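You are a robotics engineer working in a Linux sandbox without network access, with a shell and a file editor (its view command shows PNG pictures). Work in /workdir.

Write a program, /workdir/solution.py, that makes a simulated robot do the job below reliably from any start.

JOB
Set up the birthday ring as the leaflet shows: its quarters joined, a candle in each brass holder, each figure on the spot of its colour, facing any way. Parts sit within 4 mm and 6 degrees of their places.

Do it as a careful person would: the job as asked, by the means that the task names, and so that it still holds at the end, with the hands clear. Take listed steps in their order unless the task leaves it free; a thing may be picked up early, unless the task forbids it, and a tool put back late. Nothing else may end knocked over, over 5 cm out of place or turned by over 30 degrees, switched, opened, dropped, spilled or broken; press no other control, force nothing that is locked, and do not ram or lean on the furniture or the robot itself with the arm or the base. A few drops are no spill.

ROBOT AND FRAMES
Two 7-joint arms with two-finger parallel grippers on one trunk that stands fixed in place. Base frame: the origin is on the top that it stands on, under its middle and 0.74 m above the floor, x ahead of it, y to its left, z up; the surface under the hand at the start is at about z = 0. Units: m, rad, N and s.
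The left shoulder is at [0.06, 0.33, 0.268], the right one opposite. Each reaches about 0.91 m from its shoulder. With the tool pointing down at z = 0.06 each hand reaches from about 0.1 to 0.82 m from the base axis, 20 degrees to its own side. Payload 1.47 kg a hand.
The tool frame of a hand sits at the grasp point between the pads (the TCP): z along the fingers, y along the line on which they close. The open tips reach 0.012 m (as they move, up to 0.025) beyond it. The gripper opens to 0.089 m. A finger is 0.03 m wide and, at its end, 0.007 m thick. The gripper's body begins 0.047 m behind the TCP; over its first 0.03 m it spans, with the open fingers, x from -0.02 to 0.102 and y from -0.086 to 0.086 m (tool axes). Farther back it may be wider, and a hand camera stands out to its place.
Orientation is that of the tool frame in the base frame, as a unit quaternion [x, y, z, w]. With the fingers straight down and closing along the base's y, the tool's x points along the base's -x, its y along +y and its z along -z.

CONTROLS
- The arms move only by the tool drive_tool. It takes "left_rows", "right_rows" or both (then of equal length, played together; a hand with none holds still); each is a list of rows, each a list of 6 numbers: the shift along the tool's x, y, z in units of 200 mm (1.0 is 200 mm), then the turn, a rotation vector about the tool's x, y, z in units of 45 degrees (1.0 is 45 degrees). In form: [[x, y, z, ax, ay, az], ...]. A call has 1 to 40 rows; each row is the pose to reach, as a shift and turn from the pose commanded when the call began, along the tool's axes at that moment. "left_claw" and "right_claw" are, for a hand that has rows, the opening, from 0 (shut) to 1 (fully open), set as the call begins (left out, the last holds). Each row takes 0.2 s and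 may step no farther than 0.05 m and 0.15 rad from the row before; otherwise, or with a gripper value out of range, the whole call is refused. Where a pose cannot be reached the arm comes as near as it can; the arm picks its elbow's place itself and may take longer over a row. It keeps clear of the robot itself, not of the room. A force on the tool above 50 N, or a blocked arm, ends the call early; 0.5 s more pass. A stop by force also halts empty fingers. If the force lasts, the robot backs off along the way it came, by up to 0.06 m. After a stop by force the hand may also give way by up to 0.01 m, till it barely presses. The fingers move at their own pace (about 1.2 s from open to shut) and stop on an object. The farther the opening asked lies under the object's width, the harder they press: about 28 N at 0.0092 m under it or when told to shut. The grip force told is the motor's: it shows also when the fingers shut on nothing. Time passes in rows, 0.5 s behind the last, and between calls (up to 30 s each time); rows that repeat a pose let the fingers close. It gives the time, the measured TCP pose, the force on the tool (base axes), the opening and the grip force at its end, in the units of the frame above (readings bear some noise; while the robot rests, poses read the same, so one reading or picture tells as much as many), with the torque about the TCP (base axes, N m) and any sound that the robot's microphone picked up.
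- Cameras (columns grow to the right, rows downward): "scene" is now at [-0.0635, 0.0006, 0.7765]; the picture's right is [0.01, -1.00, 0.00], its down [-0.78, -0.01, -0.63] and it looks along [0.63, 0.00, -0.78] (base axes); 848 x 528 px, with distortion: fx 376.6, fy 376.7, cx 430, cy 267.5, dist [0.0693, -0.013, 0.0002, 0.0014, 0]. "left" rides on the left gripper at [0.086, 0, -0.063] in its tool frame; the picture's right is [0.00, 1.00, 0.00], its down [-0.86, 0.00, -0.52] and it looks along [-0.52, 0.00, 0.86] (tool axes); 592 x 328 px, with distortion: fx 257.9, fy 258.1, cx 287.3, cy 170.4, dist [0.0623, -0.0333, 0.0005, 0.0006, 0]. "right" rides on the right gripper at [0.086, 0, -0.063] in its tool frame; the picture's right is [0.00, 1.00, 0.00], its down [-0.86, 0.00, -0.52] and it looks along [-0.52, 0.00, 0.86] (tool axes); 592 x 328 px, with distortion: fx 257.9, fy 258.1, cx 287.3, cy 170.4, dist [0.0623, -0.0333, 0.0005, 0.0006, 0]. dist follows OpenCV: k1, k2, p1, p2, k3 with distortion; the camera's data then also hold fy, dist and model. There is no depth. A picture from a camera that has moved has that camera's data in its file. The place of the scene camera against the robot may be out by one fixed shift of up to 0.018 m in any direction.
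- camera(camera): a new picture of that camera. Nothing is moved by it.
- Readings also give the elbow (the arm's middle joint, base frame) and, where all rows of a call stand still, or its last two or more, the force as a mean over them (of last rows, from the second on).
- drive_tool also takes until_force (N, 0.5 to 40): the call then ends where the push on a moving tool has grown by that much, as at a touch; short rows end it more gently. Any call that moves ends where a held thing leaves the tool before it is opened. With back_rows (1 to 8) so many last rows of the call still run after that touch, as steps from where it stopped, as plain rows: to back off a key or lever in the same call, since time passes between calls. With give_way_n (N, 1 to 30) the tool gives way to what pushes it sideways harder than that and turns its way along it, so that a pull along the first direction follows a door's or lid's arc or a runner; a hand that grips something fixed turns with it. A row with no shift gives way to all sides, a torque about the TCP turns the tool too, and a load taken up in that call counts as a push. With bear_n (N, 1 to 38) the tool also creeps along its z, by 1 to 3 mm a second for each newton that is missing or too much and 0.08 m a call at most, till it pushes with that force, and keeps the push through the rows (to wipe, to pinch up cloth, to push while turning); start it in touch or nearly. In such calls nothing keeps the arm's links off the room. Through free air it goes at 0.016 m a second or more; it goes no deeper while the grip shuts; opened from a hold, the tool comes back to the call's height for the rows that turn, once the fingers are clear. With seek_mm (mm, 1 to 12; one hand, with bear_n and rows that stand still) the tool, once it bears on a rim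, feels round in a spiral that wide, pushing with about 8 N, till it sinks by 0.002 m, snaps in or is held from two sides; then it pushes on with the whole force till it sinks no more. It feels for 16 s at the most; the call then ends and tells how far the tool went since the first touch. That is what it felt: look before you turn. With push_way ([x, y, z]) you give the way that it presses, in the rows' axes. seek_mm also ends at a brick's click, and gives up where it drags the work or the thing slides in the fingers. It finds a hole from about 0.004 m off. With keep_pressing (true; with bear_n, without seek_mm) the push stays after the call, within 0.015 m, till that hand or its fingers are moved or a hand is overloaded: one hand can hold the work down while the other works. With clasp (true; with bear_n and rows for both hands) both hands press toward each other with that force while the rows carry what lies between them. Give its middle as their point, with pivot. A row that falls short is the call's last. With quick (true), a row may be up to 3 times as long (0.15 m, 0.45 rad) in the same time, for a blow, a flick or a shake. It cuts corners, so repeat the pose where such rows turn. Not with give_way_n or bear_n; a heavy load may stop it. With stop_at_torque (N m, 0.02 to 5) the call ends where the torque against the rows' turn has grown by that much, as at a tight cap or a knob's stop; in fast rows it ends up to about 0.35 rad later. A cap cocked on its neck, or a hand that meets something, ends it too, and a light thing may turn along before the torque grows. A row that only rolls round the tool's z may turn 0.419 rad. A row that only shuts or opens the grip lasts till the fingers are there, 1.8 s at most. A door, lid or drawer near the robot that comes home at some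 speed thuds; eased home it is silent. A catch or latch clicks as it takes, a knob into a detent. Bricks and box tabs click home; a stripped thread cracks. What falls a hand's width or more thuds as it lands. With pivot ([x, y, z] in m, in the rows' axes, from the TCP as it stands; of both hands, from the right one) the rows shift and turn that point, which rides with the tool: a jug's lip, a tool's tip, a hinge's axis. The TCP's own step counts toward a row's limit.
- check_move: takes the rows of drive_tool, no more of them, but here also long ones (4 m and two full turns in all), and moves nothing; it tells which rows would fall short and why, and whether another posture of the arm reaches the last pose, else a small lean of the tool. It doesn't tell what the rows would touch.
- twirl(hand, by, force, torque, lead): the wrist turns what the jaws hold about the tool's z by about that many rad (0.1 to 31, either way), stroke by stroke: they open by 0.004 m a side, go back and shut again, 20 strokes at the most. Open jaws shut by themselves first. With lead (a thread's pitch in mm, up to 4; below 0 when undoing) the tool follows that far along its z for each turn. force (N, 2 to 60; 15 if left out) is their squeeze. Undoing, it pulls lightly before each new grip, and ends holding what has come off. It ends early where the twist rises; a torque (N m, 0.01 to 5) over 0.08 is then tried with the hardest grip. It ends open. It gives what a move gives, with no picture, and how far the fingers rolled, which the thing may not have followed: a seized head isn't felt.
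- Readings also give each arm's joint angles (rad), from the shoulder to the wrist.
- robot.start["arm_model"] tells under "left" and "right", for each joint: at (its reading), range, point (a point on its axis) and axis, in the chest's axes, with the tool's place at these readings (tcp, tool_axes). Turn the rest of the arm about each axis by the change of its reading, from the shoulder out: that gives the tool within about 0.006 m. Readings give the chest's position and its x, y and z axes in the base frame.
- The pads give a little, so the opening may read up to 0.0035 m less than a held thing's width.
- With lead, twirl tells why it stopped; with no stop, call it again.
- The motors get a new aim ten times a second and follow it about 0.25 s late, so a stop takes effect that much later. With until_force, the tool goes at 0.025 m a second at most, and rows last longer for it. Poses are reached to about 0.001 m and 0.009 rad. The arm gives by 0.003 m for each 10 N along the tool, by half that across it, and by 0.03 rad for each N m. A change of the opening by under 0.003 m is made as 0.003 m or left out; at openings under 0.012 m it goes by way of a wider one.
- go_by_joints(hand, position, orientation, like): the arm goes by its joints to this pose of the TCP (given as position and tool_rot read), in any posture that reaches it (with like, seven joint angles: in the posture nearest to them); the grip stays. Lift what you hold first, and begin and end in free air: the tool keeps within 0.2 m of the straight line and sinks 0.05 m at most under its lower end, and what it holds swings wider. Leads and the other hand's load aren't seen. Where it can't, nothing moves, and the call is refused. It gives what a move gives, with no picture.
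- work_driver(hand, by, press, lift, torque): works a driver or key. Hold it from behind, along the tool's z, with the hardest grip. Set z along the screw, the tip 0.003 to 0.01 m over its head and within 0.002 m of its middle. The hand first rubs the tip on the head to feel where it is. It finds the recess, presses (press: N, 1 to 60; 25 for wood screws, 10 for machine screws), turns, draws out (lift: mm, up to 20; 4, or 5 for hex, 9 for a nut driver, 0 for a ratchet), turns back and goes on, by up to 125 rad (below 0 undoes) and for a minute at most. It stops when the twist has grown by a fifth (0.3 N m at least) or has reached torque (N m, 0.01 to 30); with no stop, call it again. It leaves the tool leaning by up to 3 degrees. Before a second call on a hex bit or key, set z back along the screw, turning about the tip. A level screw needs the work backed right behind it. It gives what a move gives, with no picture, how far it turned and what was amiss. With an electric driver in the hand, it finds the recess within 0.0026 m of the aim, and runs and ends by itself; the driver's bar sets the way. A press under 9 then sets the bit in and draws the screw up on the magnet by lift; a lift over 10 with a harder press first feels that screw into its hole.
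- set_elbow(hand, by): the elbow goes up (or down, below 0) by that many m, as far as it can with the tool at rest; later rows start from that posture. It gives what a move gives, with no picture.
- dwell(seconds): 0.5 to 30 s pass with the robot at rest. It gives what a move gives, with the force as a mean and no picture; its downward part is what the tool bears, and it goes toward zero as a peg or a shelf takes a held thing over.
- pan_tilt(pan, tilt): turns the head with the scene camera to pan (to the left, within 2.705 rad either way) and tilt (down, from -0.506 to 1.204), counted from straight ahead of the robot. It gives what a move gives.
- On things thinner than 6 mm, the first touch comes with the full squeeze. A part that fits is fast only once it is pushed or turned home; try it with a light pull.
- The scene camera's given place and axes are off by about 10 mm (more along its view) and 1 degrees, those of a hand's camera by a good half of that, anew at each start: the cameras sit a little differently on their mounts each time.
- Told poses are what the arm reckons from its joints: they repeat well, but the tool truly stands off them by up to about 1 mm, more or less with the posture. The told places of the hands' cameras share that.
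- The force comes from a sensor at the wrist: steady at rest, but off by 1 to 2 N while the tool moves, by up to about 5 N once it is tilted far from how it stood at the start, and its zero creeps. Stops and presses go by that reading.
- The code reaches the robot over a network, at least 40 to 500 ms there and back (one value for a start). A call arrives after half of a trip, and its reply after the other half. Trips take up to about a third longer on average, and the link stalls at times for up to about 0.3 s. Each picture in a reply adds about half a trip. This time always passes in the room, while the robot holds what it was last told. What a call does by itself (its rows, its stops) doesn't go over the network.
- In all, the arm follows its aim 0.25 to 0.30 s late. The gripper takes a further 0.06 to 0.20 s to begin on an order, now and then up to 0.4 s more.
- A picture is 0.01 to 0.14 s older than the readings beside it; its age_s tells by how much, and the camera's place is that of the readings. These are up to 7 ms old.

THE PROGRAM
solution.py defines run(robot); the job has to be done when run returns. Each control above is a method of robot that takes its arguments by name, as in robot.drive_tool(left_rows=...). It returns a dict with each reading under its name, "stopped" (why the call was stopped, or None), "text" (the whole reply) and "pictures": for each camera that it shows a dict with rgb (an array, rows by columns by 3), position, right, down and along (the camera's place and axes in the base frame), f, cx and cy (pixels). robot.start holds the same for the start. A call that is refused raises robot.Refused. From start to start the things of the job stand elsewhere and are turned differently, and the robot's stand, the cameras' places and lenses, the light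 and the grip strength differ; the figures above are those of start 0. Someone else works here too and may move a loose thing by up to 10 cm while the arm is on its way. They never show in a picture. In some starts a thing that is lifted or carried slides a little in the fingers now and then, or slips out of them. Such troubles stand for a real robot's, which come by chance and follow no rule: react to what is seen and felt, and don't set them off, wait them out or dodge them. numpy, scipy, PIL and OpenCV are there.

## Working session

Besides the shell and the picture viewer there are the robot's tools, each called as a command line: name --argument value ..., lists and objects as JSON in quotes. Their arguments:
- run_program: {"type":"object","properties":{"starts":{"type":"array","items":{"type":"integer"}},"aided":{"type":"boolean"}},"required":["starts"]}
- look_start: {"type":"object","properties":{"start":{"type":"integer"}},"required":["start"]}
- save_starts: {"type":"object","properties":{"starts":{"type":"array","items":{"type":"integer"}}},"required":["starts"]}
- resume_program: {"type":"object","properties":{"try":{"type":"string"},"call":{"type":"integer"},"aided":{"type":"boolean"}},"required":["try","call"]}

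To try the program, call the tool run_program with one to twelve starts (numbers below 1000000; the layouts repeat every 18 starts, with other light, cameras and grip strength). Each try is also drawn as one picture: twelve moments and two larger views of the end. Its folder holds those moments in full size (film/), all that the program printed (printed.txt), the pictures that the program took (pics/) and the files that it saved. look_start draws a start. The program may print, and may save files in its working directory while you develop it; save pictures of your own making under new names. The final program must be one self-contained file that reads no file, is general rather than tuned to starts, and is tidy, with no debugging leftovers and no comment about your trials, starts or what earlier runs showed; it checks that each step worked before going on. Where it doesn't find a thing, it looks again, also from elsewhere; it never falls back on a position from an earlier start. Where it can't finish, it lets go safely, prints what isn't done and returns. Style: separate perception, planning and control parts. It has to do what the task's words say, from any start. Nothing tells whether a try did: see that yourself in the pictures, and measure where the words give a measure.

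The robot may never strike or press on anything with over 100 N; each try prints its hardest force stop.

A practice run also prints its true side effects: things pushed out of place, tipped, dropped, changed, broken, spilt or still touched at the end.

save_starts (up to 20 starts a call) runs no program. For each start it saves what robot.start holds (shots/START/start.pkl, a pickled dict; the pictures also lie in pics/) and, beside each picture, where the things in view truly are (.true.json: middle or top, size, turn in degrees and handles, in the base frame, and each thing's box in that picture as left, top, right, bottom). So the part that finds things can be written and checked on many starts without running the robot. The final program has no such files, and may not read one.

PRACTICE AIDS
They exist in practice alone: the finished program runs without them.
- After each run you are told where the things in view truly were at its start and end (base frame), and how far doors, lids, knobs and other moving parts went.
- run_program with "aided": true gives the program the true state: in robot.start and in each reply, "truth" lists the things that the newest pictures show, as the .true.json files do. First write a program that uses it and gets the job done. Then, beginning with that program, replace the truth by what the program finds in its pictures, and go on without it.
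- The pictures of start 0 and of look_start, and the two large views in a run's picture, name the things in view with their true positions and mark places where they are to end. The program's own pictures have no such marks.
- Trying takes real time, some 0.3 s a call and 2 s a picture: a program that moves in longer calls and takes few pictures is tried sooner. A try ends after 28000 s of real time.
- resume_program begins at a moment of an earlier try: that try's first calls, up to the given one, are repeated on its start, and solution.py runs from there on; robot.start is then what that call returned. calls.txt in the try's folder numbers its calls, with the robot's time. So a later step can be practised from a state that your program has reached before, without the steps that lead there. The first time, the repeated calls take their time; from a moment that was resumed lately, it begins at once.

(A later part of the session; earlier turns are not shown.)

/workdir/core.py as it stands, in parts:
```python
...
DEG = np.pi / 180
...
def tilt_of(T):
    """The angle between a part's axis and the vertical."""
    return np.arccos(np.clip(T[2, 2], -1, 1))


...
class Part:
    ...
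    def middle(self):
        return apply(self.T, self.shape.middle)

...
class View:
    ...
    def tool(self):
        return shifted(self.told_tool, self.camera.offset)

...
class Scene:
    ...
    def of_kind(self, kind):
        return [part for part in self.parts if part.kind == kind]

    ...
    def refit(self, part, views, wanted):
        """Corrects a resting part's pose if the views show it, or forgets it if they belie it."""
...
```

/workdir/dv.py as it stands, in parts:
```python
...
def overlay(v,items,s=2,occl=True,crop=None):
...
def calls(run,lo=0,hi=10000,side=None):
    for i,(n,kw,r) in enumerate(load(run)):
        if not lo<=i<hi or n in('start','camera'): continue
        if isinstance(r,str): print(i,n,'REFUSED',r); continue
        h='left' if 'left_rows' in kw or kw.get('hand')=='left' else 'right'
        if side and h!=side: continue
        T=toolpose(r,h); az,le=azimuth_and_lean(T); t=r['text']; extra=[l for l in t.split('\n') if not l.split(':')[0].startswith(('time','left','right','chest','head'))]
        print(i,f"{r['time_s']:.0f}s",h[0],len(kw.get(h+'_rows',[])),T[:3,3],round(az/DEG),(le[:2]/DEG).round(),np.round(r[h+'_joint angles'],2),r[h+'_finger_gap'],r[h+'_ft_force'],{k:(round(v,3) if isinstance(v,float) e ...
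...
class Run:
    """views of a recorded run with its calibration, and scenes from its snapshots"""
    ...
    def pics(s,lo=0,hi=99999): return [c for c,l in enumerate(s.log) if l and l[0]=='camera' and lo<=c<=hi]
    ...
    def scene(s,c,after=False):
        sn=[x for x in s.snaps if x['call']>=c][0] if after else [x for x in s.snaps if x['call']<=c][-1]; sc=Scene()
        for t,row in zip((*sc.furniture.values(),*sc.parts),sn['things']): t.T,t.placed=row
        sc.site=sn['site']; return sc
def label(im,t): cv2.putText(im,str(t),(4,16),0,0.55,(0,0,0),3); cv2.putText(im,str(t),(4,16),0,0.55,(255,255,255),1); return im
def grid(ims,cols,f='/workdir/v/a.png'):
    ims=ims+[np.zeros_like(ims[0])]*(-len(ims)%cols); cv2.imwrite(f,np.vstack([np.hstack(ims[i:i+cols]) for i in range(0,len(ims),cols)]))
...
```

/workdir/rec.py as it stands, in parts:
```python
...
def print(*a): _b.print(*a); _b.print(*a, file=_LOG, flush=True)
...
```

```bash
cd /workdir && cat src/f_scene.py && sed -n 1,80p runs/014_start34/log.txt | cut -c1-220
```

```text
# =============================================================================
# Perception: the scene
# =============================================================================

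# The colour by which each kind is looked for; large and unmistakable things come first.
KEY_COLOURS = {"blue": "blue", "red": "red", "green": "green", "yellow": "yellow",
               "peg board": "board", "quarter board": "board", "house": "purple", "heart": "pink",
               "tree": "green", "boat": "blue", "four": "red", "lighthouse": "red", "fish": "orange",
               "star": "yellow", "candle": "wax", "holder": "brass"}
WORK_AREA = np.array([[0.2, -0.46, 0.005], [0.8, 0.47, 0.085]])
FOUND = 0.55


def best_views(views, point, count):
    """The nearest views that show a point, from directions as different as can be had."""
    views = [view for view in views if view.shows(point)]
    rays = np.array([view.T[:3, 3] - point for view in views]).reshape(-1, 3)
    worth, chosen = 1 / np.linalg.norm(rays, axis=1), []
    while len(chosen) < min(count, len(views)):
        chosen.append(worth.argmax())
        worth *= np.minimum(1, np.linalg.norm(unit(rays) - unit(rays[chosen[-1]]), axis=1) / 0.5)
        worth[chosen] = -1
    return [views[index] for index in chosen]


class Scene:
    """Where the furniture and the parts are, as far as the pictures have shown."""

    def __init__(self):
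        self.furniture = {name: Part(name) for name in FURNITURE}
        self.parts = [Part(kind) for kind in (*QUARTERS, *FIGURES, *["holder"] * 4, *["candle"] * 4)]

    def of_kind(self, kind):
        return [part for part in self.parts if part.kind == kind]

    def things(self, without=()):
        """All that is known to stand on the table or beside it."""
        return [thing for thing in (*self.furniture.values(), *self.parts)
                if thing.T is not None and thing not in without and thing.kind != "table"]

    def lost(self):
        return [thing for thing in (*self.furniture.values(), *self.parts) if thing.T is None]

    def known(self, without=()):
        return [(thing.shape, thing.T) for thing in self.things(without)]

    def find_table(self, views):
        """The table from its green top, and with it the counter that stands beside it."""
        search = Search(views, (0.3, -0.6, 0), (0.95, 0.6, 0))
        green = search.voxels[search.voxel_scores("table") > 0.5]
        corner = np.percentile(green, 99.5, axis=0)
        T = fit_pose(views, shape_of("table"), pose(corner), (0.02, 0.02, 1e-5, 1e-5, 1e-5, 0.03),
                     pose(corner), self.known([self.furniture["counter"]]), (14, 8, 4, 2))
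        self.furniture["table"].T = self.furniture["counter"].T = T

    def find_leaflet(self, views):
        """The leaflet's stand: first its front edge, then its place along that, which few views tell."""
        shape, others = shape_of("leaflet"), self.known()

        def best_fit(poses):
            fits = [fit_pose(views, shape, T, (0.02, 0.02, 1e-5, 1e-5, 1e-5, 0.1), None, others, (20, 12, 6, 3, 1.5))
                    for T in poses]
            return max(((agreement(views, shape, T, others), T) for T in fits), key=lambda pair: pair[0])

        guesses = Search(views, *WORK_AREA, others).candidates(shape, "white", [np.eye(3)], [0], (3, 3, 0, 0, 0, 3), 3)
        if guesses:
            front = best_fit(guesses)[1]
            score, T = best_fit([front @ pose((0, 0.025 * step, 0)) for step in range(-5, 6)])
            self.furniture["leaflet"].score = score
            self.furniture["leaflet"].T = T if score > 0.45 else None

    def holes(self):
        """The floors of all holes that can take a peg or a candle."""
        things = [self.furniture["peg board"], *self.parts]
        return np.concatenate([apply(thing.T, HOLES[thing.kind]) for thing in things
                               if thing.T is not None and thing.kind in HOLES] + [NOWHERE])

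    def seated(self, T):
        """Whether a part with this pose stands in a hole."""
        return tilt_of(T) < 20 * DEG and (np.linalg.norm(self.holes() - T[:3, 3], axis=1) < 5 * MM).any()

    def rests(self, thing, T):
        """Whether a pose neither floats nor sinks into what lies beneath it."""
        if thing.kind in (*FURNITURE, *QUARTERS) or self.seated(T):
            return True
        points = apply(T, thing.shape.probes)
        gaps = [shape.distance(apply(inverse(where), points)) for shape, where in self.known([thing])]
        return abs(min([points[:, 2].min(), *gaps])) < 3.5 * MM

    def settle(self, part):
        """Corrects a figure's or a holder's height so that it rests on the level that it is near."""
        if part.kind not in (*QUARTERS, "candle"):
            levels = [RING_HEIGHT - PEG_LENGTH] if self.seated(part.T) else [0, BOARD_HEIGHT, RING_HEIGHT]
            sink = min(apply(part.T, part.shape.corners)[:, 2].min() - np.array(levels), key=abs)
            self.shift(part, shifted(part.T, -sink * (abs(sink) < 2.5 * MM) * UP))

    def riders(self, part):
        """The parts that stand in a part's holes."""
        holes = apply(part.T, HOLES.get(part.kind, NOWHERE))
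        return [other for other in self.parts
                if other.T is not None and (np.linalg.norm(holes - other.T[:3, 3], axis=1) < 5 * MM).any()]

    def shift(self, part, T):
        """Gives a part a new pose; its riders go along."""
        for rider in self.riders(part):
            self.shift(rider, T @ inverse(part.T) @ rider.T)
        part.T = T

    def update(self, views, parts=(), held=None):
        """Measures the ring's quarters and these parts anew; forgets and returns what the views belie."""
        resting = [part for part in self.parts if part.T is not None and part is not held]
        for part in resting:
            near = [view for view in views if np.linalg.norm(view.T[:3, 3] - part.middle) < 0.34]
            if part in parts or (part.placed and part.kind in QUARTERS):
                self.refit(part, best_views(near, part.middle, 5) if len(near) > 1 else near, part in parts)
            else:
                sight = near, part.shape, part.T, self.known([part])
                share, area = colour_match(*sight)
                if area > 0.35 and share < 0.42 and absence(*sight) > 0.2:
                    part.forget()
        return [part for part in resting if part.T is None]

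    def refit(self, part, views, wanted):
        """Corrects a resting part's pose if the views show it, or forgets it if they belie it."""
        others, T = self.known([part]), part.T
        area = colour_match(views, part.shape, T, others)[1]
        if area < (0.06 if wanted else 0.4):
            return
        quarter, several = part.kind in QUARTERS, len(views) > 1
        if several:
            height, tilt = 2 * MM, (1.5 if quarter else 4) * DEG
        elif tilt_of(T) < (1.5 if quarter or part.kind == "candle" else 5) * DEG:
            T = turned(T, swing(T[:3, 2], UP), part.middle)
            height, tilt = (1.5 if quarter else 0.3) * MM, (1 if part.kind == "candle" else 0.2) * DEG
        else:
            height, tilt = 0.5 * MM, 1.5 * DEG
        sigma = 3 * MM, 3 * MM, height, tilt, tilt, (2 if quarter else 8) * DEG
        fitted = fit_pose(views, part.shape, T, sigma, None, others, (7, 4, 2.5, 1.5))
        score = agreement(views, part.shape, fitted, others)
        if quarter and score < 0.65 and area > 0.2:
            wide = fit_pose(views, part.shape, T, sigma, None, others, (28, 20, 12, 7, 4, 2.5, 1.5))
            score, fitted = max((score, fitted), (agreement(views, part.shape, wide, others), wide),
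                                key=lambda pair: pair[0])
        if score > 0.45:
            self.shift(part, fitted)
        elif area > 0.2 and (not part.placed or absence(views, part.shape, part.T, others) > -0.2):
            part.forget()

    def find(self, views, area=WORK_AREA):
        """Searches the views for what is lost, the plain cases first; the rest is left without a pose."""
        if self.furniture["leaflet"].T is None:
            self.find_leaflet(views)
        things = [thing for thing in self.lost() if thing.kind in KEY_COLOURS]
        search = Search(views, *area, self.known())
        for effort, enough in ((1, 0.72), (2, 0.62), (3, FOUND)):
            for thing in sorted(things, key=lambda thing: list(KEY_COLOURS).index(thing.kind)):
                if thing.T is None:
                    score, T = self._best_candidate(search, thing, effort)
                    thing.score = score
                    if score > enough - 0.1 * (thing.kind in FURNITURE):
                        thing.T = T
                        search.explain(thing.shape, T)

    def _best_candidate(self, search, thing, effort):
        shape, flat, holes = thing.shape, np.eye(3), ()
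        if thing.kind in FURNITURE:
            attitudes, levels, freedom = [flat], [0], (3, 3, 0, 0, 0, 3)
            sigma, reaches = (0.02, 0.02, 1e-5, 1e-5, 1e-5, 0.1), (20, 12, 6, 3, 1.5)
        elif thing.kind in QUARTERS:
            attitudes = [flat, rot_x(np.pi)] if effort > 2 else [flat]
            levels, freedom = [0, 0.009], (1.5, 1.5, 0.3 * effort, 0.3 * effort, 0.3 * effort, 1.5)
            sigma, reaches = (0.01, 0.01, 0.005, 0.1, 0.1, 0.1), (12, 7, 4, 2.5, 1.5)
        else:
            tilts = {"holder": (77, 180), "candle": (90,)}.get(thing.kind, (95, -95))
            attitudes = [flat] + [rot_x(tilt * DEG) for tilt in tilts]
            holes, wobble = self.holes(), 1.2 if effort > 2 else 0.12
            levels, freedom = [0, 0.006, 0.009, 0.02], (1, 1, 0.4 * effort, wobble, wobble, 1.5)
            sigma, reaches = (0.004, 0.004, 0.004, 0.1, 0.1, 0.2), (6, 4, 2.5, 1.5)
        best, others = (0, None), self.known()
        for T in search.candidates(shape, KEY_COLOURS[thing.kind], attitudes, levels, freedom, effort, holes):
            views = best_views(search.views, apply(T, shape.middle), 6)
            T = fit_pose(views, shape, T, sigma, None, others, reaches)
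            score = agreement(views, shape, T, others) * (1 if self.rests(thing, T) else 0.75)
            score *= 0.85 if tilt_of(T) > 150 * DEG else 1
            if score > best[0]:
                best = score, T
        return best
[56] FIND 17 views 80s leaflet:0.70
[56] MOVE holder l c7.2 (g1.2 p1.4 r0.2) w21 [0.637 0.428 0.033] az-84 lean15 -> [ 0.558 -0.074  0.032] az48 lean15 tilt77 t=86
[59]     refit holder (0.4 -0.7 -0.1)(-1.0 0.0 -0.9) 0.77
[63]     held (0.5 0.1 0.1)(-0.0 0.1 0.0) 0.68
[68]     held (-0.7 -0.0 0.3)(0.0 0.7 -0.6) 0.85
[70]     lower -0.5 of 0 gap 0.0208 off (0.4 1.8)
[73]     refit holder (-1.5 1.5 -0.1)(1.3 -1.3 0.1) 0.82
[73] MOVE holder l c3.3 (g0.0 p0.2 r0.1) w21 [ 0.55 -0.09  0.03] az-135 lean19 -> [ 0.606 -0.092  0.032] az-30 lean60 tilt0 t=155
[76]     refit holder (-0.5 -0.3 -0.1)(-2.3 2.2 -0.1) 0.86
[80]     held (0.8 0.0 0.3)(0.2 0.3 0.3) 0.73
[84]     ROLL -0.05 [ 1.29  0.83 -0.79  2.04 -0.25 -0.61  0.76] -> [ 0.8   0.69 -0.06  2.02  0.32 -0.62 -0.12] 1.7s (0.9 -0.6 -0.7)(0.0 -0.3 0.5)
[86]     held (-0.1 0.0 -0.0)(0.2 0.3 0.1) 0.78
[88]     lower 1.1 of 0 gap 0.0205 off (1.7 0.0)
[91]     refit holder (-1.7 0.4 -0.0)(-0.1 -0.1 -1.8) 0.68
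[91] MOVE house l c8.9 (g1.8 p0.2 r0.2) w37 [0.687 0.094 0.025] az-70 lean4 -> [0.629 0.08  0.026] az180 lean5 tilt95 t=197
[93]     refit house (0.1 0.2 0.3)(1.8 1.5 0.5) 0.89
[97]     held (-0.4 0.2 0.2)(1.2 1.0 0.2) 0.64
[100]     elbow 57 -> 33 1.1s (0.0 0.3 0.2)(0.1 -0.5 -0.0)
[102]     held (0.1 0.0 0.2)(1.2 0.7 0.4) 0.71
[104]     lower -0.6 of 0 gap 0.0387 off (-1.4 -0.4)
[107]     refit house (-1.3 0.4 0.3)(0.2 -3.3 0.3) 0.82
[107] MOVE house l c6.3 (g2.4 p0.2 r0.0) w37 [0.622 0.08  0.027] az0 lean48 -> [0.63  0.083 0.046] az-120 lean50 tilt0 t=233
[110]     elbow -148 -> -120 2.2s (25.1 -8.9 20.1)(-1.3 -3.7 -2.6)
[111]     refit house (-3.0 2.4 0.2)(-0.0 1.1 -0.2) 0.87
[111] MOVE house l c6.6 (g2.9 p0.1 r0.0) w37 [0.616 0.082 0.03 ] az0 lean47 -> [0.629 0.081 0.049] az-120 lean50 tilt0 t=244
[113]     elbow -101 -> -101 0.9s (0.0 0.0 -0.1)(0.1 0.0 0.2)
[114]     refit house (2.4 -2.8 0.2)(-0.1 0.2 -0.7) 0.85
[114] MOVE house l c6.6 (g2.9 p0.1 r0.0) w37 [0.619 0.08  0.03 ] az-0 lean47 -> [0.629 0.081 0.049] az-120 lean50 tilt0 t=247
[116]     elbow -100 -> -100 0.9s (-0.1 0.1 0.0)(0.0 0.0 0.0)
[117]     refit house (0.2 0.1 0.3)(-0.5 0.6 -0.0) 0.87
[121]     held (0.2 -0.2 0.5)(-0.1 0.3 -0.3) 0.86
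Trouble: there is no free way for the left hand.
[147]     refit boat (0.7 -0.2 0.0)(0.1 0.0 0.5) 0.83
[147]     refit heart (0.9 0.6 0.0)(0.1 0.1 -1.8) 0.89
[147] FIND 1 views 0s house:0.89@[0.559 0.116 0.009]/92
[147] MOVE blue l c0.4 (g0.0 p0.0 r0.0) w50 [0.469 0.002 0.027] az-2 lean0 -> [0.595 0.002 0.027] az90 lean0 FINAL t=319
Trouble: there is no free way for the left hand.
[165]     refit house unseen
[165]     refit heart unseen
[165]     refit candle unseen
[165]     refit candle unseen
[165]     misfit (110.4 -0.2 91.6)
[165] MOVE blue l c0.5 (g0.0 p0.0 r0.0) w50 [0.469 0.002 0.027] az178 lean0 -> [0.595 0.002 0.027] az-90 lean0 FINAL t=337
Trouble: there is no free way for the left hand.
[183]     refit heart unseen
[183]     refit candle unseen
[183]     refit candle unseen
[183]     misfit (110.4 -0.2 91.6)
[183] MOVE blue l c1.4 (g0.0 p0.0 r0.0) w50 [0.469 0.002 0.027] az-2 lean0 -> [0.595 0.002 0.027] az90 lean0 FINAL t=354
Trouble: there is no free way for the left hand.
[201]     refit heart unseen
[201]     refit candle unseen
[201]     refit candle unseen
[201]     misfit (110.4 -0.2 91.6)
[201] MOVE blue l c1.5 (g0.7 p0.1 r0.1) w50 [0.448 0.005 0.026] az-12 lean10 -> [ 0.593 -0.02   0.026] az80 lean10 FINAL t=370
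Trouble: there is no free way for the left hand.
[219]     refit heart unseen
[219]     refit candle unseen
[219]     refit candle unseen
[219]     misfit (110.4 -0.2 91.6)
[219] MOVE blue l c1.6 (g0.7 p0.1 r0.1) w51 [0.491 0.004 0.026] az8 lean10 -> [0.593 0.024 0.026] az100 lean10 FINAL t=387
Trouble: there is no free way for the left hand.
[234]     refit candle unseen
[234]     refit candle unseen
[234]     misfit (110.4 -0.2 91.6)
[234] MOVE blue l c1.5 (g0.0 p0.0 r0.0) w50 [0.469 0.002 0.027] az178 lean0 -> [0.595 0.002 0.027] az-90 lean0 FINAL t=402
Trouble: there is no free way for the left hand.
[252]     refit candle unseen
[252]     refit candle unseen
[252]     misfit (110.4 -0.2 91.6)
[252] MOVE blue l c1.6 (g0.7 p0.1 r0.1) w51 [0.491 0.004 0.026] az-172 lean10 -> [0.593 0.024 0.026] az-80 lean10 FINAL t=419
Trouble: there is no free way for the left hand.
[267]     refit candle unseen
[267]     refit candle unseen
[267]     misfit (110.4 -0.2 91.6)
[267] MOVE blue l c1.7 (g0.7 p0.1 r0.1) w50 [0.448 0.005 0.026] az168 lean10 -> [ 0.593 -0.02   0.026] az-100 lean10 FINAL t=433
Trouble: there is no free way for the left hand.
[285]     refit candle unseen
[285]     refit candle unseen
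[285]     misfit (110.4 -0.2 91.6)
```

```bash
cd /workdir && python -c "
from dv import *
calls('014_start34',88,160)" | cut -c1-220
```

```text
88 192s l 5 [ 0.6049 -0.0898  0.0318] -30 [-30. -51.] [ 0.76  0.94 -0.02  1.91  0.26 -0.74 -0.06] 0.0205 [-1.9, 0.6, -0.6] {'until_force': 4.0} stopped in row 4 (left hand): the force on the tool changed by as much as wa
89 193s l 1 [ 0.6048 -0.0898  0.0316] -30 [-30. -51.] [ 0.76  0.94 -0.02  1.91  0.26 -0.74 -0.06] 0.0307 [-1.8, 0.8, -1.1] {'left_claw': 0.349} 
90 197s l 3 [ 0.6045 -0.0892  0.1277] -30 [-30. -52.] [ 0.8   0.68 -0.05  2.02  0.32 -0.61 -0.12] 0.0307 [-2.2, 0.6, -1.5] {'until_force': 10} 
92 203s l 16 [0.6846 0.0968 0.12  ] -70 [-3. -1.] [ 0.27  0.76  0.11  1.26 -0.03  1.08 -0.86] 0.0467 [-0.3, -0.3, 0.1] {'left_claw': 0.527} 
94 208s l 3 [0.6871 0.0955 0.0285] -69 [-2.  0.] [ 0.29  0.92  0.09  1.25 -0.06  0.97 -0.83] 0.0467 [0.2, 0.1, -0.1] {'until_force': 4.0} 
95 209s l 3 [0.687  0.0956 0.0241] -69 [-2.  0.] [ 0.29  0.93  0.09  1.25 -0.06  0.96 -0.83] 0.0467 [-0.6, 0.4, -0.5] {'until_force': 4.0} 
96 211s l 1 [0.687  0.0956 0.0244] -69 [-2.  0.] [ 0.29  0.93  0.09  1.25 -0.06  0.96 -0.83] 0.0387 [-0.2, 0.3, 0.1] {'left_claw': 0.0} 
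98 215s l 3 [0.6894 0.0927 0.121 ] -69 [-2.  0.] [ 0.29  0.82  0.11  1.16 -0.06  1.16 -0.83] 0.0387 [0.2, 0.2, -0.2] {'until_force': 15} 
99 220s l 18 [0.6267 0.0827 0.1207] 180 [0. 6.] [ 0.06  0.74  0.49  1.37 -0.3   1.21 -2.57] 0.0387 [0.5, -0.2, 0.2]  
100 221s l 0 [0.6267 0.083  0.1209] 180 [0. 5.] [ 0.2   0.69  0.27  1.38 -0.15  1.18 -2.66] 0.0387 [0.4, 0.3, -1.0] {'hand': 'left', 'by': 0.1} 
101 224s l 3 [0.6266 0.0828 0.04  ] 180 [0. 5.] [ 0.21  0.8   0.26  1.44 -0.18  1.01 -2.64] 0.0387 [0.3, -0.2, 0.0] {'until_force': 4.0} 
103 226s l 3 [0.6273 0.0817 0.0286] -180 [-0.  4.] [ 0.21  0.8   0.26  1.47 -0.2   0.95 -2.62] 0.0387 [0.2, 0.0, 0.1] {'until_force': 4.0} 
104 228s l 5 [0.6278 0.0817 0.0246] -180 [-0.  4.] [ 0.21  0.81  0.26  1.47 -0.2   0.94 -2.62] 0.0387 [0.3, -0.5, 0.8] {'until_force': 4.0} stopped in row 5 (left hand): the force on the tool changed by as much as was as
105 229s l 1 [0.6268 0.0819 0.0247] -180 [-0.  4.] [ 0.21  0.81  0.26  1.48 -0.2   0.94 -2.62] 0.0473 [0.2, 0.0, -0.2] {'left_claw': 0.527} 
106 233s l 3 [0.627  0.0816 0.1207] -180 [0. 5.] [ 0.19  0.7   0.3   1.38 -0.17  1.17 -2.64] 0.0473 [0.4, -0.1, 0.0] {'until_force': 10} 
108 239s l 20 [0.6222 0.0813 0.1221] -73 [  0. -26.] [ 0.7   0.4  -0.28  2.01 -0.3   0.34 -0.54] 0.0473 [-1.2, 0.7, -0.9] {'left_claw': 0.527} 
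109 242s l 14 [0.6184 0.0819 0.1223] 1 [  0. -48.] [ 1.42  0.67 -0.98  2.25 -0.01 -0.21  0.78] 0.0473 [-1.6, 1.4, -1.8] {'left_claw': 0.527} 
110 244s l 0 [0.6435 0.073  0.1424] -2 [ -3. -52.] [ 1.18  0.61 -0.6   2.1   0.85 -0.3  -0.15] 0.0473 [-1.2, 7.3, -1.2] {'hand': 'left', 'by': 0.1} 
112 246s l 3 [0.6133 0.0842 0.1246] 0 [  0. -47.] [ 1.03  0.57 -0.35  1.98  1.59 -0.37 -0.91] 0.0473 [-1.7, 1.4, -1.9] {'left_claw': 0.527} 
113 247s l 0 [0.6133 0.0842 0.1245] 0 [  0. -47.] [ 1.03  0.57 -0.35  1.98  1.59 -0.37 -0.91] 0.0473 [-1.5, 1.1, -1.9] {'hand': 'left', 'by': 0.1} 
115 249s l 3 [0.616  0.0818 0.1245] 0 [ -0. -47.] [ 1.03  0.58 -0.35  1.96  1.59 -0.36 -0.92] 0.0473 [-1.9, 1.5, -1.5] {'left_claw': 0.527} 
116 250s l 0 [0.6159 0.0819 0.1245] 0 [ -0. -47.] [ 1.03  0.58 -0.35  1.96  1.59 -0.36 -0.92] 0.0473 [-2.0, 1.5, -1.6] {'hand': 'left', 'by': 0.1} 
118 254s l 3 [0.6177 0.0815 0.0336] -1 [ -1. -46.] [ 0.77  0.74 -0.1   2.05  0.97 -0.51 -0.34] 0.0473 [-1.4, 1.0, -1.5] {'until_force': 4.0} 
119 256s l 2 [0.6175 0.0822 0.0288] -1 [ -1. -46.] [ 0.76  0.75 -0.09  2.05  0.96 -0.52 -0.33] 0.0473 [-1.7, 1.3, -1.7] {'until_force': 4.0} 
120 257s l 1 [0.6175 0.0821 0.029 ] -1 [ -1. -46.] [ 0.77  0.75 -0.09  2.05  0.96 -0.52 -0.33] 0.0385 [-1.8, 1.3, -1.3] {'left_claw': 0.0} 
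122 262s l 3 [0.6192 0.0838 0.1246] 0 [ -1. -46.] [ 0.97  0.57 -0.3   1.91  1.74 -0.35 -1.1 ] 0.0385 [-1.8, 1.4, -1.8] {'until_force': 15} 
123 264s l 1 [0.6043 0.0893 0.1557] 0 [ -1. -46.] [ 0.9   0.47 -0.21  1.92  1.85 -0.42 -1.26] 0.0385 [-1.8, 1.6, -1.7] {'until_force': 4.0} 
124 266s l 1 [0.5911 0.0951 0.1849] 0 [ -1. -46.] [ 0.84  0.38 -0.13  1.93  1.94 -0.48 -1.41] 0.0385 [-1.5, 1.0, -1.5] {'until_force': 4.0} 
125 268s l 1 [0.5774 0.1012 0.215 ] 0 [ -1. -46.] [ 0.79  0.29 -0.07  1.93  2.04 -0.53 -1.54] 0.0385 [-1.8, 1.1, -2.0] {'until_force': 4.0} 
126 270s l 1 [0.5774 0.1015 0.2449] 0 [ -1. -46.] [ 0.72  0.26 -0.    1.85  2.17 -0.59 -1.71] 0.0385 [-1.5, 1.4, -1.6] {'until_force': 10} 
127 272s l 1 [0.5635 0.107  0.2744] 0 [ -1. -46.] [ 0.68  0.2   0.04  1.84  2.25 -0.64 -1.82] 0.0385 [-1.8, 1.4, -1.6] {'until_force': 4.0} 
128 274s l 1 [0.55   0.1133 0.305 ] 0 [ -1. -46.] [ 0.65  0.13  0.06  1.82  2.33 -0.7  -1.92] 0.0385 [-2.0, 1.4, -1.7] {'until_force': 4.0} 
129 276s l 1 [0.5359 0.119  0.3346] 0 [ -1. -46.] [ 0.64  0.08  0.08  1.79  2.4  -0.76 -2.02] 0.0385 [-1.6, 1.2, -1.7] {'until_force': 4.0} 
130 281s l 20 [0.5364 0.1193 0.2361] 0 [ -1. -46.] [ 0.71  0.13  0.06  2.09  2.02 -0.58 -1.5 ] 0.0385 [-1.6, 1.7, -1.7] {'until_force': 4.0} 
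131 285s l 20 [0.5364 0.1194 0.1371] 0 [ -1. -46.] [ 0.84  0.29 -0.06  2.37  1.32 -0.52 -0.67] 0.0385 [-2.0, 1.3, -1.6] {'until_force': 4.0} 
132 290s l 20 [0.5366 0.1196 0.039 ] -1 [ -1. -46.] [ 0.68  0.57  0.04  2.42  0.82 -0.7  -0.16] 0.0385 [-1.7, 1.3, -2.0] {'until_force': 4.0} 
133 291s l 3 [0.5369 0.1186 0.029 ] -1 [ -1. -46.] [ 0.67  0.61  0.05  2.41  0.79 -0.73 -0.14] 0.0385 [-2.0, 1.1, -0.7] {'until_force': 4.0} stopped in row 3 (left hand): the force on the tool changed by as much as was a
134 292s l 1 [0.5368 0.1189 0.029 ] -1 [ -1. -46.] [ 0.67  0.61  0.05  2.41  0.79 -0.73 -0.13] 0.0467 [-1.7, 1.3, -1.4] {'left_claw': 0.527} 
135 296s l 2 [0.5364 0.1195 0.1092] -1 [ -1. -46.] [ 0.79  0.35 -0.04  2.42  1.1  -0.56 -0.44] 0.0467 [-2.2, 1.3, -1.6] {'until_force': 4.0} 
136 302s l 20 [0.5562 0.1188 0.1469] 92 [-0. -3.] [ 0.21  0.88  0.47  1.03  2.74 -1.27 -0.9 ] 0.0885 [-0.3, 0.0, 0.0] {'left_claw': 1.0} 
137 303s l 2 [0.5573 0.1188 0.1491] 97 [ 0. -0.] [ 0.22  0.94  0.46  0.92  2.76 -1.34 -0.85] 0.0885 [0.1, 0.2, -0.5] {'left_claw': 1.0} 
139 305s l 1 [0.5434 0.1249 0.1793] 97 [ 0. -0.] [ 0.19  0.84  0.48  1.01  2.77 -1.35 -0.84] 0.0885 [-0.2, 0.3, -0.6] {'until_force': 4.0} 
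140 307s l 1 [0.5295 0.1313 0.209 ] 97 [ 0. -0.] [ 0.16  0.76  0.5   1.07  2.79 -1.38 -0.84] 0.0885 [-0.2, 0.1, -0.3] {'until_force': 4.0} 
141 309s l 1 [0.5155 0.1367 0.2386] 97 [ 0. -0.] [ 0.14  0.69  0.52  1.11  2.81 -1.41 -0.84] 0.0885 [0.1, 0.2, -0.2] {'until_force': 4.0} 
142 311s l 1 [0.5018 0.1429 0.2683] 97 [ 0. -0.] [ 0.12  0.62  0.55  1.13  2.83 -1.46 -0.84] 0.0885 [0.1, 0.2, -0.2] {'until_force': 4.0} 
143 313s l 1 [0.4871 0.1483 0.2989] 97 [ 0. -0.] [ 0.1   0.56  0.56  1.14  2.85 -1.51 -0.84] 0.0885 [-0.3, 0.1, -0.6] {'until_force': 4.0} 
144 315s l 1 [0.474  0.154  0.3288] 97 [ 0. -0.] [ 0.08  0.52  0.58  1.13  2.86 -1.57 -0.85] 0.0885 [-0.1, 0.2, -0.3] {'until_force': 4.0} 
145 317s l 1 [0.46   0.16   0.3583] 97 [ 0. -0.] [ 0.07  0.48  0.6   1.1   2.88 -1.63 -0.86] 0.0885 [0.1, 0.2, -0.3] {'until_force': 4.0} 
146 319s l 1 [0.4526 0.1631 0.3737] 97 [-0. -0.] [ 0.28  0.42  0.21  1.07  3.06 -1.65 -0.99] 0.0885 [0.0, 0.5, 0.2] {'until_force': 4.0} 
147 319s l 1 [0.4529 0.1634 0.3743] 97 [ 0. -0.] [ 0.28  0.43  0.21  1.06  3.05 -1.66 -0.98] 0.0885 [0.0, 0.7, 0.1] {'until_force': 4.0} 
148 323s l 1 [0.4518 0.1635 0.3751] 97 [-0. -0.] [ 0.28  0.42  0.21  1.07  3.05 -1.66 -0.98] 0.0885 [0.1, 0.4, -0.2] {'until_force': 4.0} 
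149 324s l 1 [0.4518 0.1635 0.375 ] 97 [ 0. -0.] [ 0.28  0.42  0.21  1.07  3.05 -1.66 -0.98] 0.0605 [0.0, 0.6, -0.3] {'left_claw': 0.676} 
150 325s l 1 [0.4507 0.1646 0.376 ] 97 [-0. -0.] [ 0.28  0.42  0.21  1.07  3.06 -1.66 -0.99] 0.0605 [0.2, 0.5, -0.1] {'until_force': 4.0} 
151 326s l 1 [0.4507 0.1645 0.3759] 97 [ 0. -0.] [ 0.28  0.42  0.21  1.07  3.06 -1.66 -0.99] 0.0605 [0.2, 0.4, -0.3] {'left_claw': 0.676} 
152 326s l 1 [0.4495 0.1644 0.3771] 97 [-0. -0.] [ 0.28  0.41  0.21  1.07  3.06 -1.66 -0.99] 0.0605 [0.0, 0.3, -0.1] {'until_force': 4.0} 
153 327s l 1 [0.4496 0.1644 0.377 ] 97 [ 0. -0.] [ 0.28  0.41  0.21  1.07  3.06 -1.66 -0.99] 0.0605 [0.1, 0.6, -0.1] {'left_claw': 0.676} 
154 328s l 1 [0.4489 0.1644 0.3783] 97 [-0. -1.] [ 0.28  0.4   0.21  1.09  3.05 -1.65 -0.98] 0.0605 [0.1, 0.5, -0.2] {'until_force': 4.0} 
155 329s l 1 [0.4489 0.1658 0.3792] 97 [-0. -1.] [ 0.28  0.4   0.21  1.08  3.05 -1.66 -0.99] 0.0605 [0.2, 0.3, -0.5] {'until_force': 4.0} 
156 330s l 1 [0.4477 0.1657 0.3803] 97 [-0. -1.] [ 0.28  0.4   0.21  1.08  3.05 -1.66 -0.99] 0.0605 [0.2, 0.1, -0.3] {'until_force': 4.0} 
157 330s l 1 [0.4467 0.1658 0.3812] 97 [-0. -1.] [ 0.28  0.39  0.21  1.09  3.05 -1.66 -0.98] 0.0605 [0.2, 0.5, -0.3] {'until_force': 4.0} 
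158 331s l 1 [0.4458 0.1656 0.3824] 97 [-0. -1.] [ 0.28  0.39  0.21  1.09  3.06 -1.66 -0.98] 0.0605 [0.2, 0.1, -0.3] {'until_force': 4.0} 
159 332s l 1 [0.4458 0.1666 0.383 ] 97 [-0. -1.] [ 0.27  0.39  0.21  1.09  3.06 -1.66 -0.99] 0.0605 [0.1, 0.1, -0.1] {'until_force': 4.0} 
```

```bash
cd /workdir && awk -F'[][]' '$2>=150 && $2<=200' runs/014_start25/log.txt | cut -c1-200; python -c "
from dv import *
calls('014_start25',168,186)" | cut -c1-220; echo; awk -F'[][]' '$2>=140 && $2<=182' runs/014_start30/log.txt | cut -c1-200; python -c "
from dv import *
calls('014_start30',160,172)" | cut -c1-220
```

```text
[150]     held (-0.1 0.0 0.1)(0.1 -0.1 0.0) 0.77
[150]     refit red (0.8 -0.0 -0.4)(0.1 0.0 -0.4) 0.80
[150]     refit green (0.6 -0.4 0.4)(0.0 -0.0 0.0) 0.89
[152]     lower 19.3 of 20 gap 0.0511 off (0.6 1.0)
[154]     held (-0.0 -0.0 -0.1)(-0.1 -0.2 -0.0) 0.78
[154]     refit red (-0.4 0.1 0.7)(-0.0 0.0 0.2) 0.80
[154]     refit green (0.8 0.2 -0.2)(-0.0 -0.1 -0.3) 0.87
[156]     lower 1.3 of 20 gap 0.0511 off (-0.3 0.9)
[159]     refit red (0.6 -1.0 -0.3)(0.0 -0.0 0.8) 0.87
[159]     refit green (-0.4 1.6 1.4)(-0.0 0.0 -0.1) 0.89
[159]     refit yellow (-0.6 0.1 1.1)(0.2 -0.1 -0.1) 0.86
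[159]     misfit (0.6 1.3 0.3)
[159] MOVE holder l c1.4 (g0.0 p0.0 r0.2) w21 [0.707 0.164 0.041] az-21 lean10 -> [0.584 0.003 0.047] az-15 lean10 FINAL t=332
[162]     ROLL -0.35 [ 0.1   0.65  0.2   1.46 -0.15  0.87 -0.04] -> [ 0.5   0.66 -0.34  1.47  0.28  0.88 -0.28] 1.4s (0.7 -0.1 0.5)(-0.5 -0.1 -0.0)
[163]     refit holder (-0.0 -0.3 -0.0)(-0.3 0.5 -0.9) 0.84
[167]     held (0.1 -0.4 0.1)(-0.1 -1.2 -0.0) 0.77
[170]     elbow -39 -> -39 1.0s (0.2 0.4 -0.1)(0.0 0.0 0.0)
[172]     held (0.0 0.1 0.0)(0.5 -0.3 0.1) 0.86
[172]     refit blue (-0.1 0.1 -0.3)(0.1 -0.2 -0.1) 0.95
[174]     press give_way_n (-2.6 -0.1 -15.1) 0.4deg F(-1.7 -0.6 3.9)
[174]     lower 1.7 of 14 gap 0.0207 off (0.1 0.1)
[177]     refit blue (1.2 -0.0 -0.0)(-0.0 0.1 -0.1) 0.94
[177]     refit holder (-0.7 0.1 -0.0)(-0.3 -0.2 1.2) 0.76
[177]     misfit (0.9 -0.0 0.0)
[177] MOVE holder l c0.8 (g0.0 p0.5 r0.2) w21 [0.62  0.08  0.041] az3 lean0 -> [ 0.478 -0.107  0.048] az-75 lean0 FINAL t=372
[179]     elbow -43 -> -13 1.2s (-0.4 -0.7 -0.1)(-0.0 0.0 -0.1)
[180]     refit holder (-0.9 -0.1 -0.0)(-0.1 0.2 -0.7) 0.88
[187]     elbow -40 -> -40 0.9s (0.0 0.0 0.0)(-0.1 0.1 -0.1)
[194]     refit blue (-0.1 -0.0 -0.1)(0.0 -1.1 -0.1) 0.96
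[194]     refit holder (0.5 -0.3 0.5)(-0.5 1.4 2.9) 0.76
[194]     refit holder LOST
[194]     gone [('holder', array([0.619, 0.08 , 0.015]))]
[194] FIND 4 views 1s holder:0.82@[0.694 0.054 0.01 ]/75
[194]     misfit (281.5 -1.0 75.1)
[194] MOVE holder l c1.2 (g0.0 p0.6 r0.2) w21 [0.71  0.329 0.041] az-2 lean10 -> [ 0.477 -0.104  0.048] az-75 lean10 FINAL t=405
[197]     ROLL -0.35 [ 0.13  0.58 -0.16  1.56  0.13  0.85 -0.12] -> [ 0.26  0.6  -0.33  1.56  0.26  0.85 -0.2 ] 1.1s (0.7 -0.4 -0.7)(-0.1 -0.5 -0.1)
[198]     refit holder (0.3 -0.0 -0.0)(0.2 -0.3 -4.2) 0.86
168 354s l 3 [0.7073 0.1653 0.1353] -22 [-4. -9.] [ 0.49  0.66 -0.33  1.46  0.29  0.89 -0.31] 0.0207 [0.2, -0.6, -0.5] {'until_force': 15} 
169 356s l 8 [0.5841 0.0038 0.1414] -15 [ -3. -10.] [ 0.87  0.49 -0.35  1.72  0.15  0.8   0.22] 0.0207 [0.2, -0.4, -0.4]  
170 357s l 0 [0.5843 0.0042 0.1413] -15 [ -3. -10.] [ 0.87  0.49 -0.35  1.72  0.15  0.8   0.22] 0.0207 [0.2, -0.4, -0.5] {'hand': 'left', 'by': 0.1} 
171 361s l 2 [0.5849 0.0043 0.0656] -15 [ -3. -10.] [ 0.87  0.61 -0.34  1.77  0.23  0.63  0.18] 0.0207 [0.0, -0.6, -0.4] {'until_force': 4.0} 
173 362s l 1 [0.5825 0.0048 0.0625] -15 [ -3. -11.] [ 0.88  0.6  -0.34  1.81  0.22  0.57  0.18] 0.0207 [0.1, -0.6, -1.0] {'until_force': 4.0} 
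174 366s l 20 [0.583  0.0047 0.0474] -15 [ -3. -11.] [ 0.87  0.63 -0.33  1.8   0.23  0.56  0.18] 0.0207 [-1.7, -0.6, 3.9] {'bear_n': 5.0, 'push_way': [-0.20016450344683986, -0.004571396723209906, 0.9797516388819562], 'gi
175 368s l 1 [0.5822 0.0053 0.047 ] -15 [ -3. -11.] [ 0.87  0.63 -0.32  1.81  0.23  0.56  0.18] 0.0308 [0.9, -1.3, 1.4] {'left_claw': 0.349} 
176 372s l 3 [0.5823 0.0052 0.1425] -15 [ -2. -10.] [ 0.89  0.48 -0.37  1.73  0.15  0.8   0.22] 0.0308 [0.2, -0.8, -0.2] {'until_force': 10} 
178 375s l 6 [0.6201 0.0815 0.1355] 3 [0. 0.] [ 0.72  0.61 -0.4   1.51  0.25  1.08  0.32] 0.0308 [-0.1, -0.1, -0.2] {'left_claw': 0.349} 
179 376s l 0 [0.6197 0.0808 0.1354] 3 [0. 0.] [ 0.52  0.58 -0.13  1.52  0.08  1.06  0.42] 0.0308 [-0.4, -0.3, -0.1] {'hand': 'left', 'by': 0.1} 
181 380s l 3 [0.6195 0.0806 0.0431] 2 [0. 0.] [ 0.52  0.7  -0.12  1.59  0.09  0.85  0.4 ] 0.0308 [0.1, -0.4, -0.3] {'until_force': 4.0} 
182 382s l 2 [0.6199 0.0805 0.0403] 2 [ 0. -0.] [ 0.51  0.71 -0.12  1.59  0.09  0.85  0.4 ] 0.0308 [-0.2, 0.0, -0.1] {'until_force': 4.0} 
183 383s l 1 [0.6198 0.0805 0.0402] 2 [ 0. -0.] [ 0.51  0.71 -0.12  1.59  0.09  0.85  0.4 ] 0.0 [0.2, -0.2, -0.2] {'left_claw': 0.0} 
184 384s l 1 [0.6198 0.0805 0.0402] 2 [ 0. -0.] [ 0.51  0.71 -0.12  1.59  0.09  0.85  0.4 ] 0.0308 [0.0, -0.2, -0.2] {'left_claw': 0.349} 
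185 389s l 3 [0.6196 0.0805 0.1356] 2 [ 0. -0.] [ 0.52  0.57 -0.12  1.53  0.07  1.05  0.42] 0.0308 [-0.3, -0.4, 0.0] {'until_force': 10} 

[142]     held (-0.1 -0.1 0.1)(0.2 -0.8 0.0) 0.84
[142]     refit green (0.6 -0.5 0.4)(-0.0 -0.2 -0.0) 0.92
[144]     press give_way_n (0.5 -0.2 -16.3) 0.4deg F(0.4 1.2 4.8)
[144]     lower 0.3 of 14 gap 0.0205 off (0.5 0.5)
[147]     refit green (0.3 -0.1 -0.1)(-0.0 0.0 -0.1) 0.93
[147]     refit holder (-0.3 0.9 0.0)(0.2 0.3 -0.6) 0.89
[147]     misfit (0.2 0.0 0.0)
[147] MOVE holder l c1.2 (g0.0 p0.9 r0.2) w21 [0.62  0.316 0.048] az5 lean1 -> [0.403 0.106 0.047] az-45 lean0 FINAL t=339
[149]     refit holder (0.0 0.3 -0.0)(0.7 -0.2 -0.7) 0.82
[153]     held (0.5 -0.0 0.1)(0.1 -0.2 0.1) 0.75
[157]     held (-0.3 -0.1 0.2)(0.0 -1.0 0.0) 0.81
[157]     refit red (-0.3 -0.2 0.6)(-0.0 -0.1 -0.1) 0.94
[159]     press give_way_n (0.6 -0.1 -16.0) 0.2deg F(-0.3 0.5 3.1)
[159]     lower 1.0 of 14 gap 0.0209 off (0.4 0.4)
[162]     refit red (0.2 -0.4 0.1)(-0.0 0.0 0.1) 0.94
[162]     refit holder (0.0 0.9 -0.0)(-0.3 0.2 -3.9) 0.79
[162]     misfit (0.6 -0.0 0.0)
[162] MOVE holder l c0.9 (g0.0 p0.5 r0.3) w21 [0.664 0.402 0.042] az13 lean1 -> [0.553 0.066 0.048] az15 lean0 FINAL t=376
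[164]     refit holder (-0.1 -0.2 -0.0)(0.6 -0.3 -5.1) 0.84
[171]     elbow -66 -> -49 1.2s (0.3 0.2 0.1)(0.0 0.0 0.0)
[178]     refit tree (0.1 -0.1 0.3)(-0.0 -0.3 1.3) 0.87
[178]     refit holder LOST
[178]     refit holder (-0.2 0.2 -0.3)(0.7 0.2 4.1) 0.82
[178]     gone [('holder', array([0.663, 0.402, 0.015]))]
[178] FIND 4 views 1s holder:0.82@[0.686 0.37  0.01 ]/74
[178]     misfit (321.6 -0.4 74.4)
[178] MOVE holder l c1.2 (g0.0 p0.9 r0.3) w21 [0.619 0.378 0.048] az1 lean0 -> [0.553 0.066 0.048] az15 lean0 FINAL t=412
[180]     refit holder (0.2 0.2 -0.0)(0.1 -0.4 2.3) 0.84
160 371s l 1 [0.4034 0.1069 0.0487] -45 [-1. -1.] [ 0.54  0.13  0.04  2.48 -0.    0.52 -0.21] 0.0308 [0.0, 1.1, -0.4] {'left_claw': 0.349} 
161 376s l 3 [0.4036 0.1069 0.1445] -45 [-0.  0.] [ 0.52 -0.08  0.05  2.39  0.01  0.84 -0.23] 0.0308 [0.1, 1.2, -0.6] {'until_force': 10} 
163 380s l 12 [0.6662 0.4032 0.1339] 13 [-1.  1.] [ 0.07  0.59 -0.26  1.52  0.18  1.07  0.  ] 0.0308 [0.1, 0.9, -0.8] {'left_claw': 0.349} 
165 384s l 3 [0.6649 0.4032 0.0461] 8 [0. 0.] [ 0.06  0.7  -0.22  1.61  0.18  0.86 -0.08] 0.0308 [0.1, 1.6, 0.8] {'until_force': 4.0} 
166 386s l 3 [0.6666 0.4033 0.0453] 8 [ 0. -0.] [ 0.06  0.7  -0.22  1.61  0.19  0.85 -0.09] 0.0312 [0.9, 1.5, 4.1] {'until_force': 4.0} 
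167 387s l 1 [0.6652 0.4036 0.0416] 8 [0. 0.] [ 0.06  0.71 -0.22  1.61  0.19  0.85 -0.09] 0.0 [2.0, 1.9, 0.0] {'left_claw': 0.0} 
168 389s l 1 [0.6651 0.4025 0.0414] 8 [0. 0.] [ 0.06  0.7  -0.22  1.61  0.18  0.85 -0.08] 0.0308 [0.1, 0.8, -0.4] {'left_claw': 0.349} 
169 394s l 3 [0.6645 0.4011 0.1369] 8 [0. 0.] [ 0.07  0.56 -0.24  1.55  0.14  1.05 -0.06] 0.0308 [0.0, 0.8, -0.6] {'until_force': 10} 
170 399s l 18 [0.6642 0.4008 0.1496] 127 [ 0. -0.] [ 0.35  0.62 -0.62  1.52  0.39  1.12  1.87] 0.0889 [0.2, 1.0, -0.5] {'left_claw': 1.0} 
171 400s l 0 [0.6645 0.401  0.1497] 127 [ 0. -0.] [ 0.24  0.58 -0.47  1.53  0.28  1.09  1.92] 0.0889 [0.2, 0.9, -0.4] {'hand': 'left', 'by': 0.1} 
```

```bash
cd /workdir && python -c "
from dv import *
ims=[]
for run,c,s in (('014_start30',164,30),('014_start25',180,25),('013_start28',None,28)):
    R=Run(run)
    if c is None: print(R.pics(305,325)); c=R.pics(310,325)[0]
    v=R[c]; sc=R.scene(c)
    p=min(sc.of_kind('holder'),key=lambda p:np.linalg.norm(p.middle[:2]-v.tool[:2,3]))
    print(run,c,p.middle,v.tool[:3,3],tilt_of(p.T)/DEG)
    sc.refit(p,[v],True); print(p.middle)
    ims.append(label(overlay(v,[(p.shape,p.T)],4,crop=(p.middle,250)),run))
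    ims.append(label(overlay(v,[],4,crop=(p.middle,250)),run))
grid(ims[::2]+ims[1::2],3)
"; ls runs/014_start30; grep -i -n holder runs/014_start30/*.txt | grep -v log.txt | head -20
```

```text
014_start30 164 [0.6634 0.4018 0.0146] [0.6646 0.402  0.1347] 0.7469857486724275
[0.6633 0.4016 0.0146]
014_start25 180 [0.6201 0.0798 0.0145] [0.6195 0.0803 0.1371] 0.09988146821910042
[0.6192 0.0797 0.0145]
[306, 311, 314, 322, 324]
013_start28 311 [ 0.619  -0.0787  0.0143] [ 0.357  -0.0055  0.1228] 0.15834185349214472
[ 0.619  -0.0787  0.0143]
calls.txt
film
film.png
log.txt
pics
printed.txt
rec.pkl
snaps.pkl
solution.py
runs/014_start30/printed.txt:1:Trouble: the fingers did not close on the holder as they should.
```

View /workdir/v/a.png

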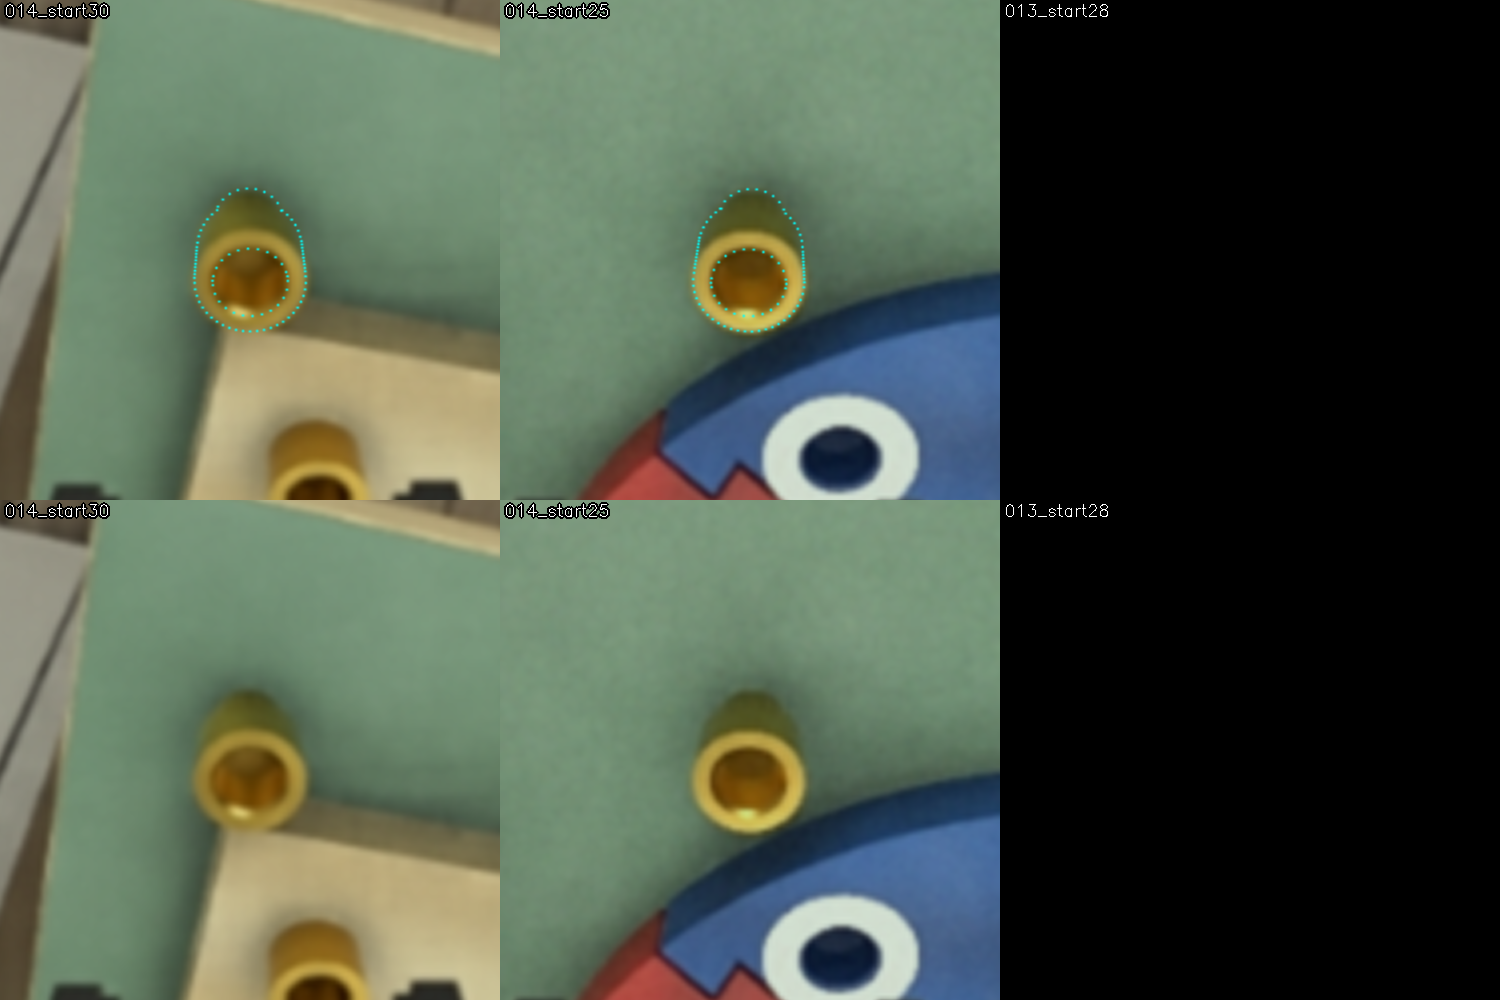

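```bash
cd /workdir && sed -n 176,186p runs/014_start25/calls.txt | cut -c1-160; cat > solution.py <<'E'
def run(robot):
    for k in range(8):
        r = robot.drive_tool(left_rows=[[0, 0, 0.012 / 0.2, 0, 0, 0]], until_force=4)
        print(k, r["time_s"], r["left_position"], r["left_ft_force"], r["stopped"])
        robot.camera(camera="left")
E
```

```text
176 372.4 s drive_tool
177 372.5 s camera
178 374.7 s drive_tool
179 375.9 s set_elbow
180 376.0 s camera
181 380.5 s drive_tool
182 381.6 s drive_tool
183 383.0 s drive_tool
184 384.5 s drive_tool
185 389.0 s drive_tool
186 393.7 s drive_tool
```

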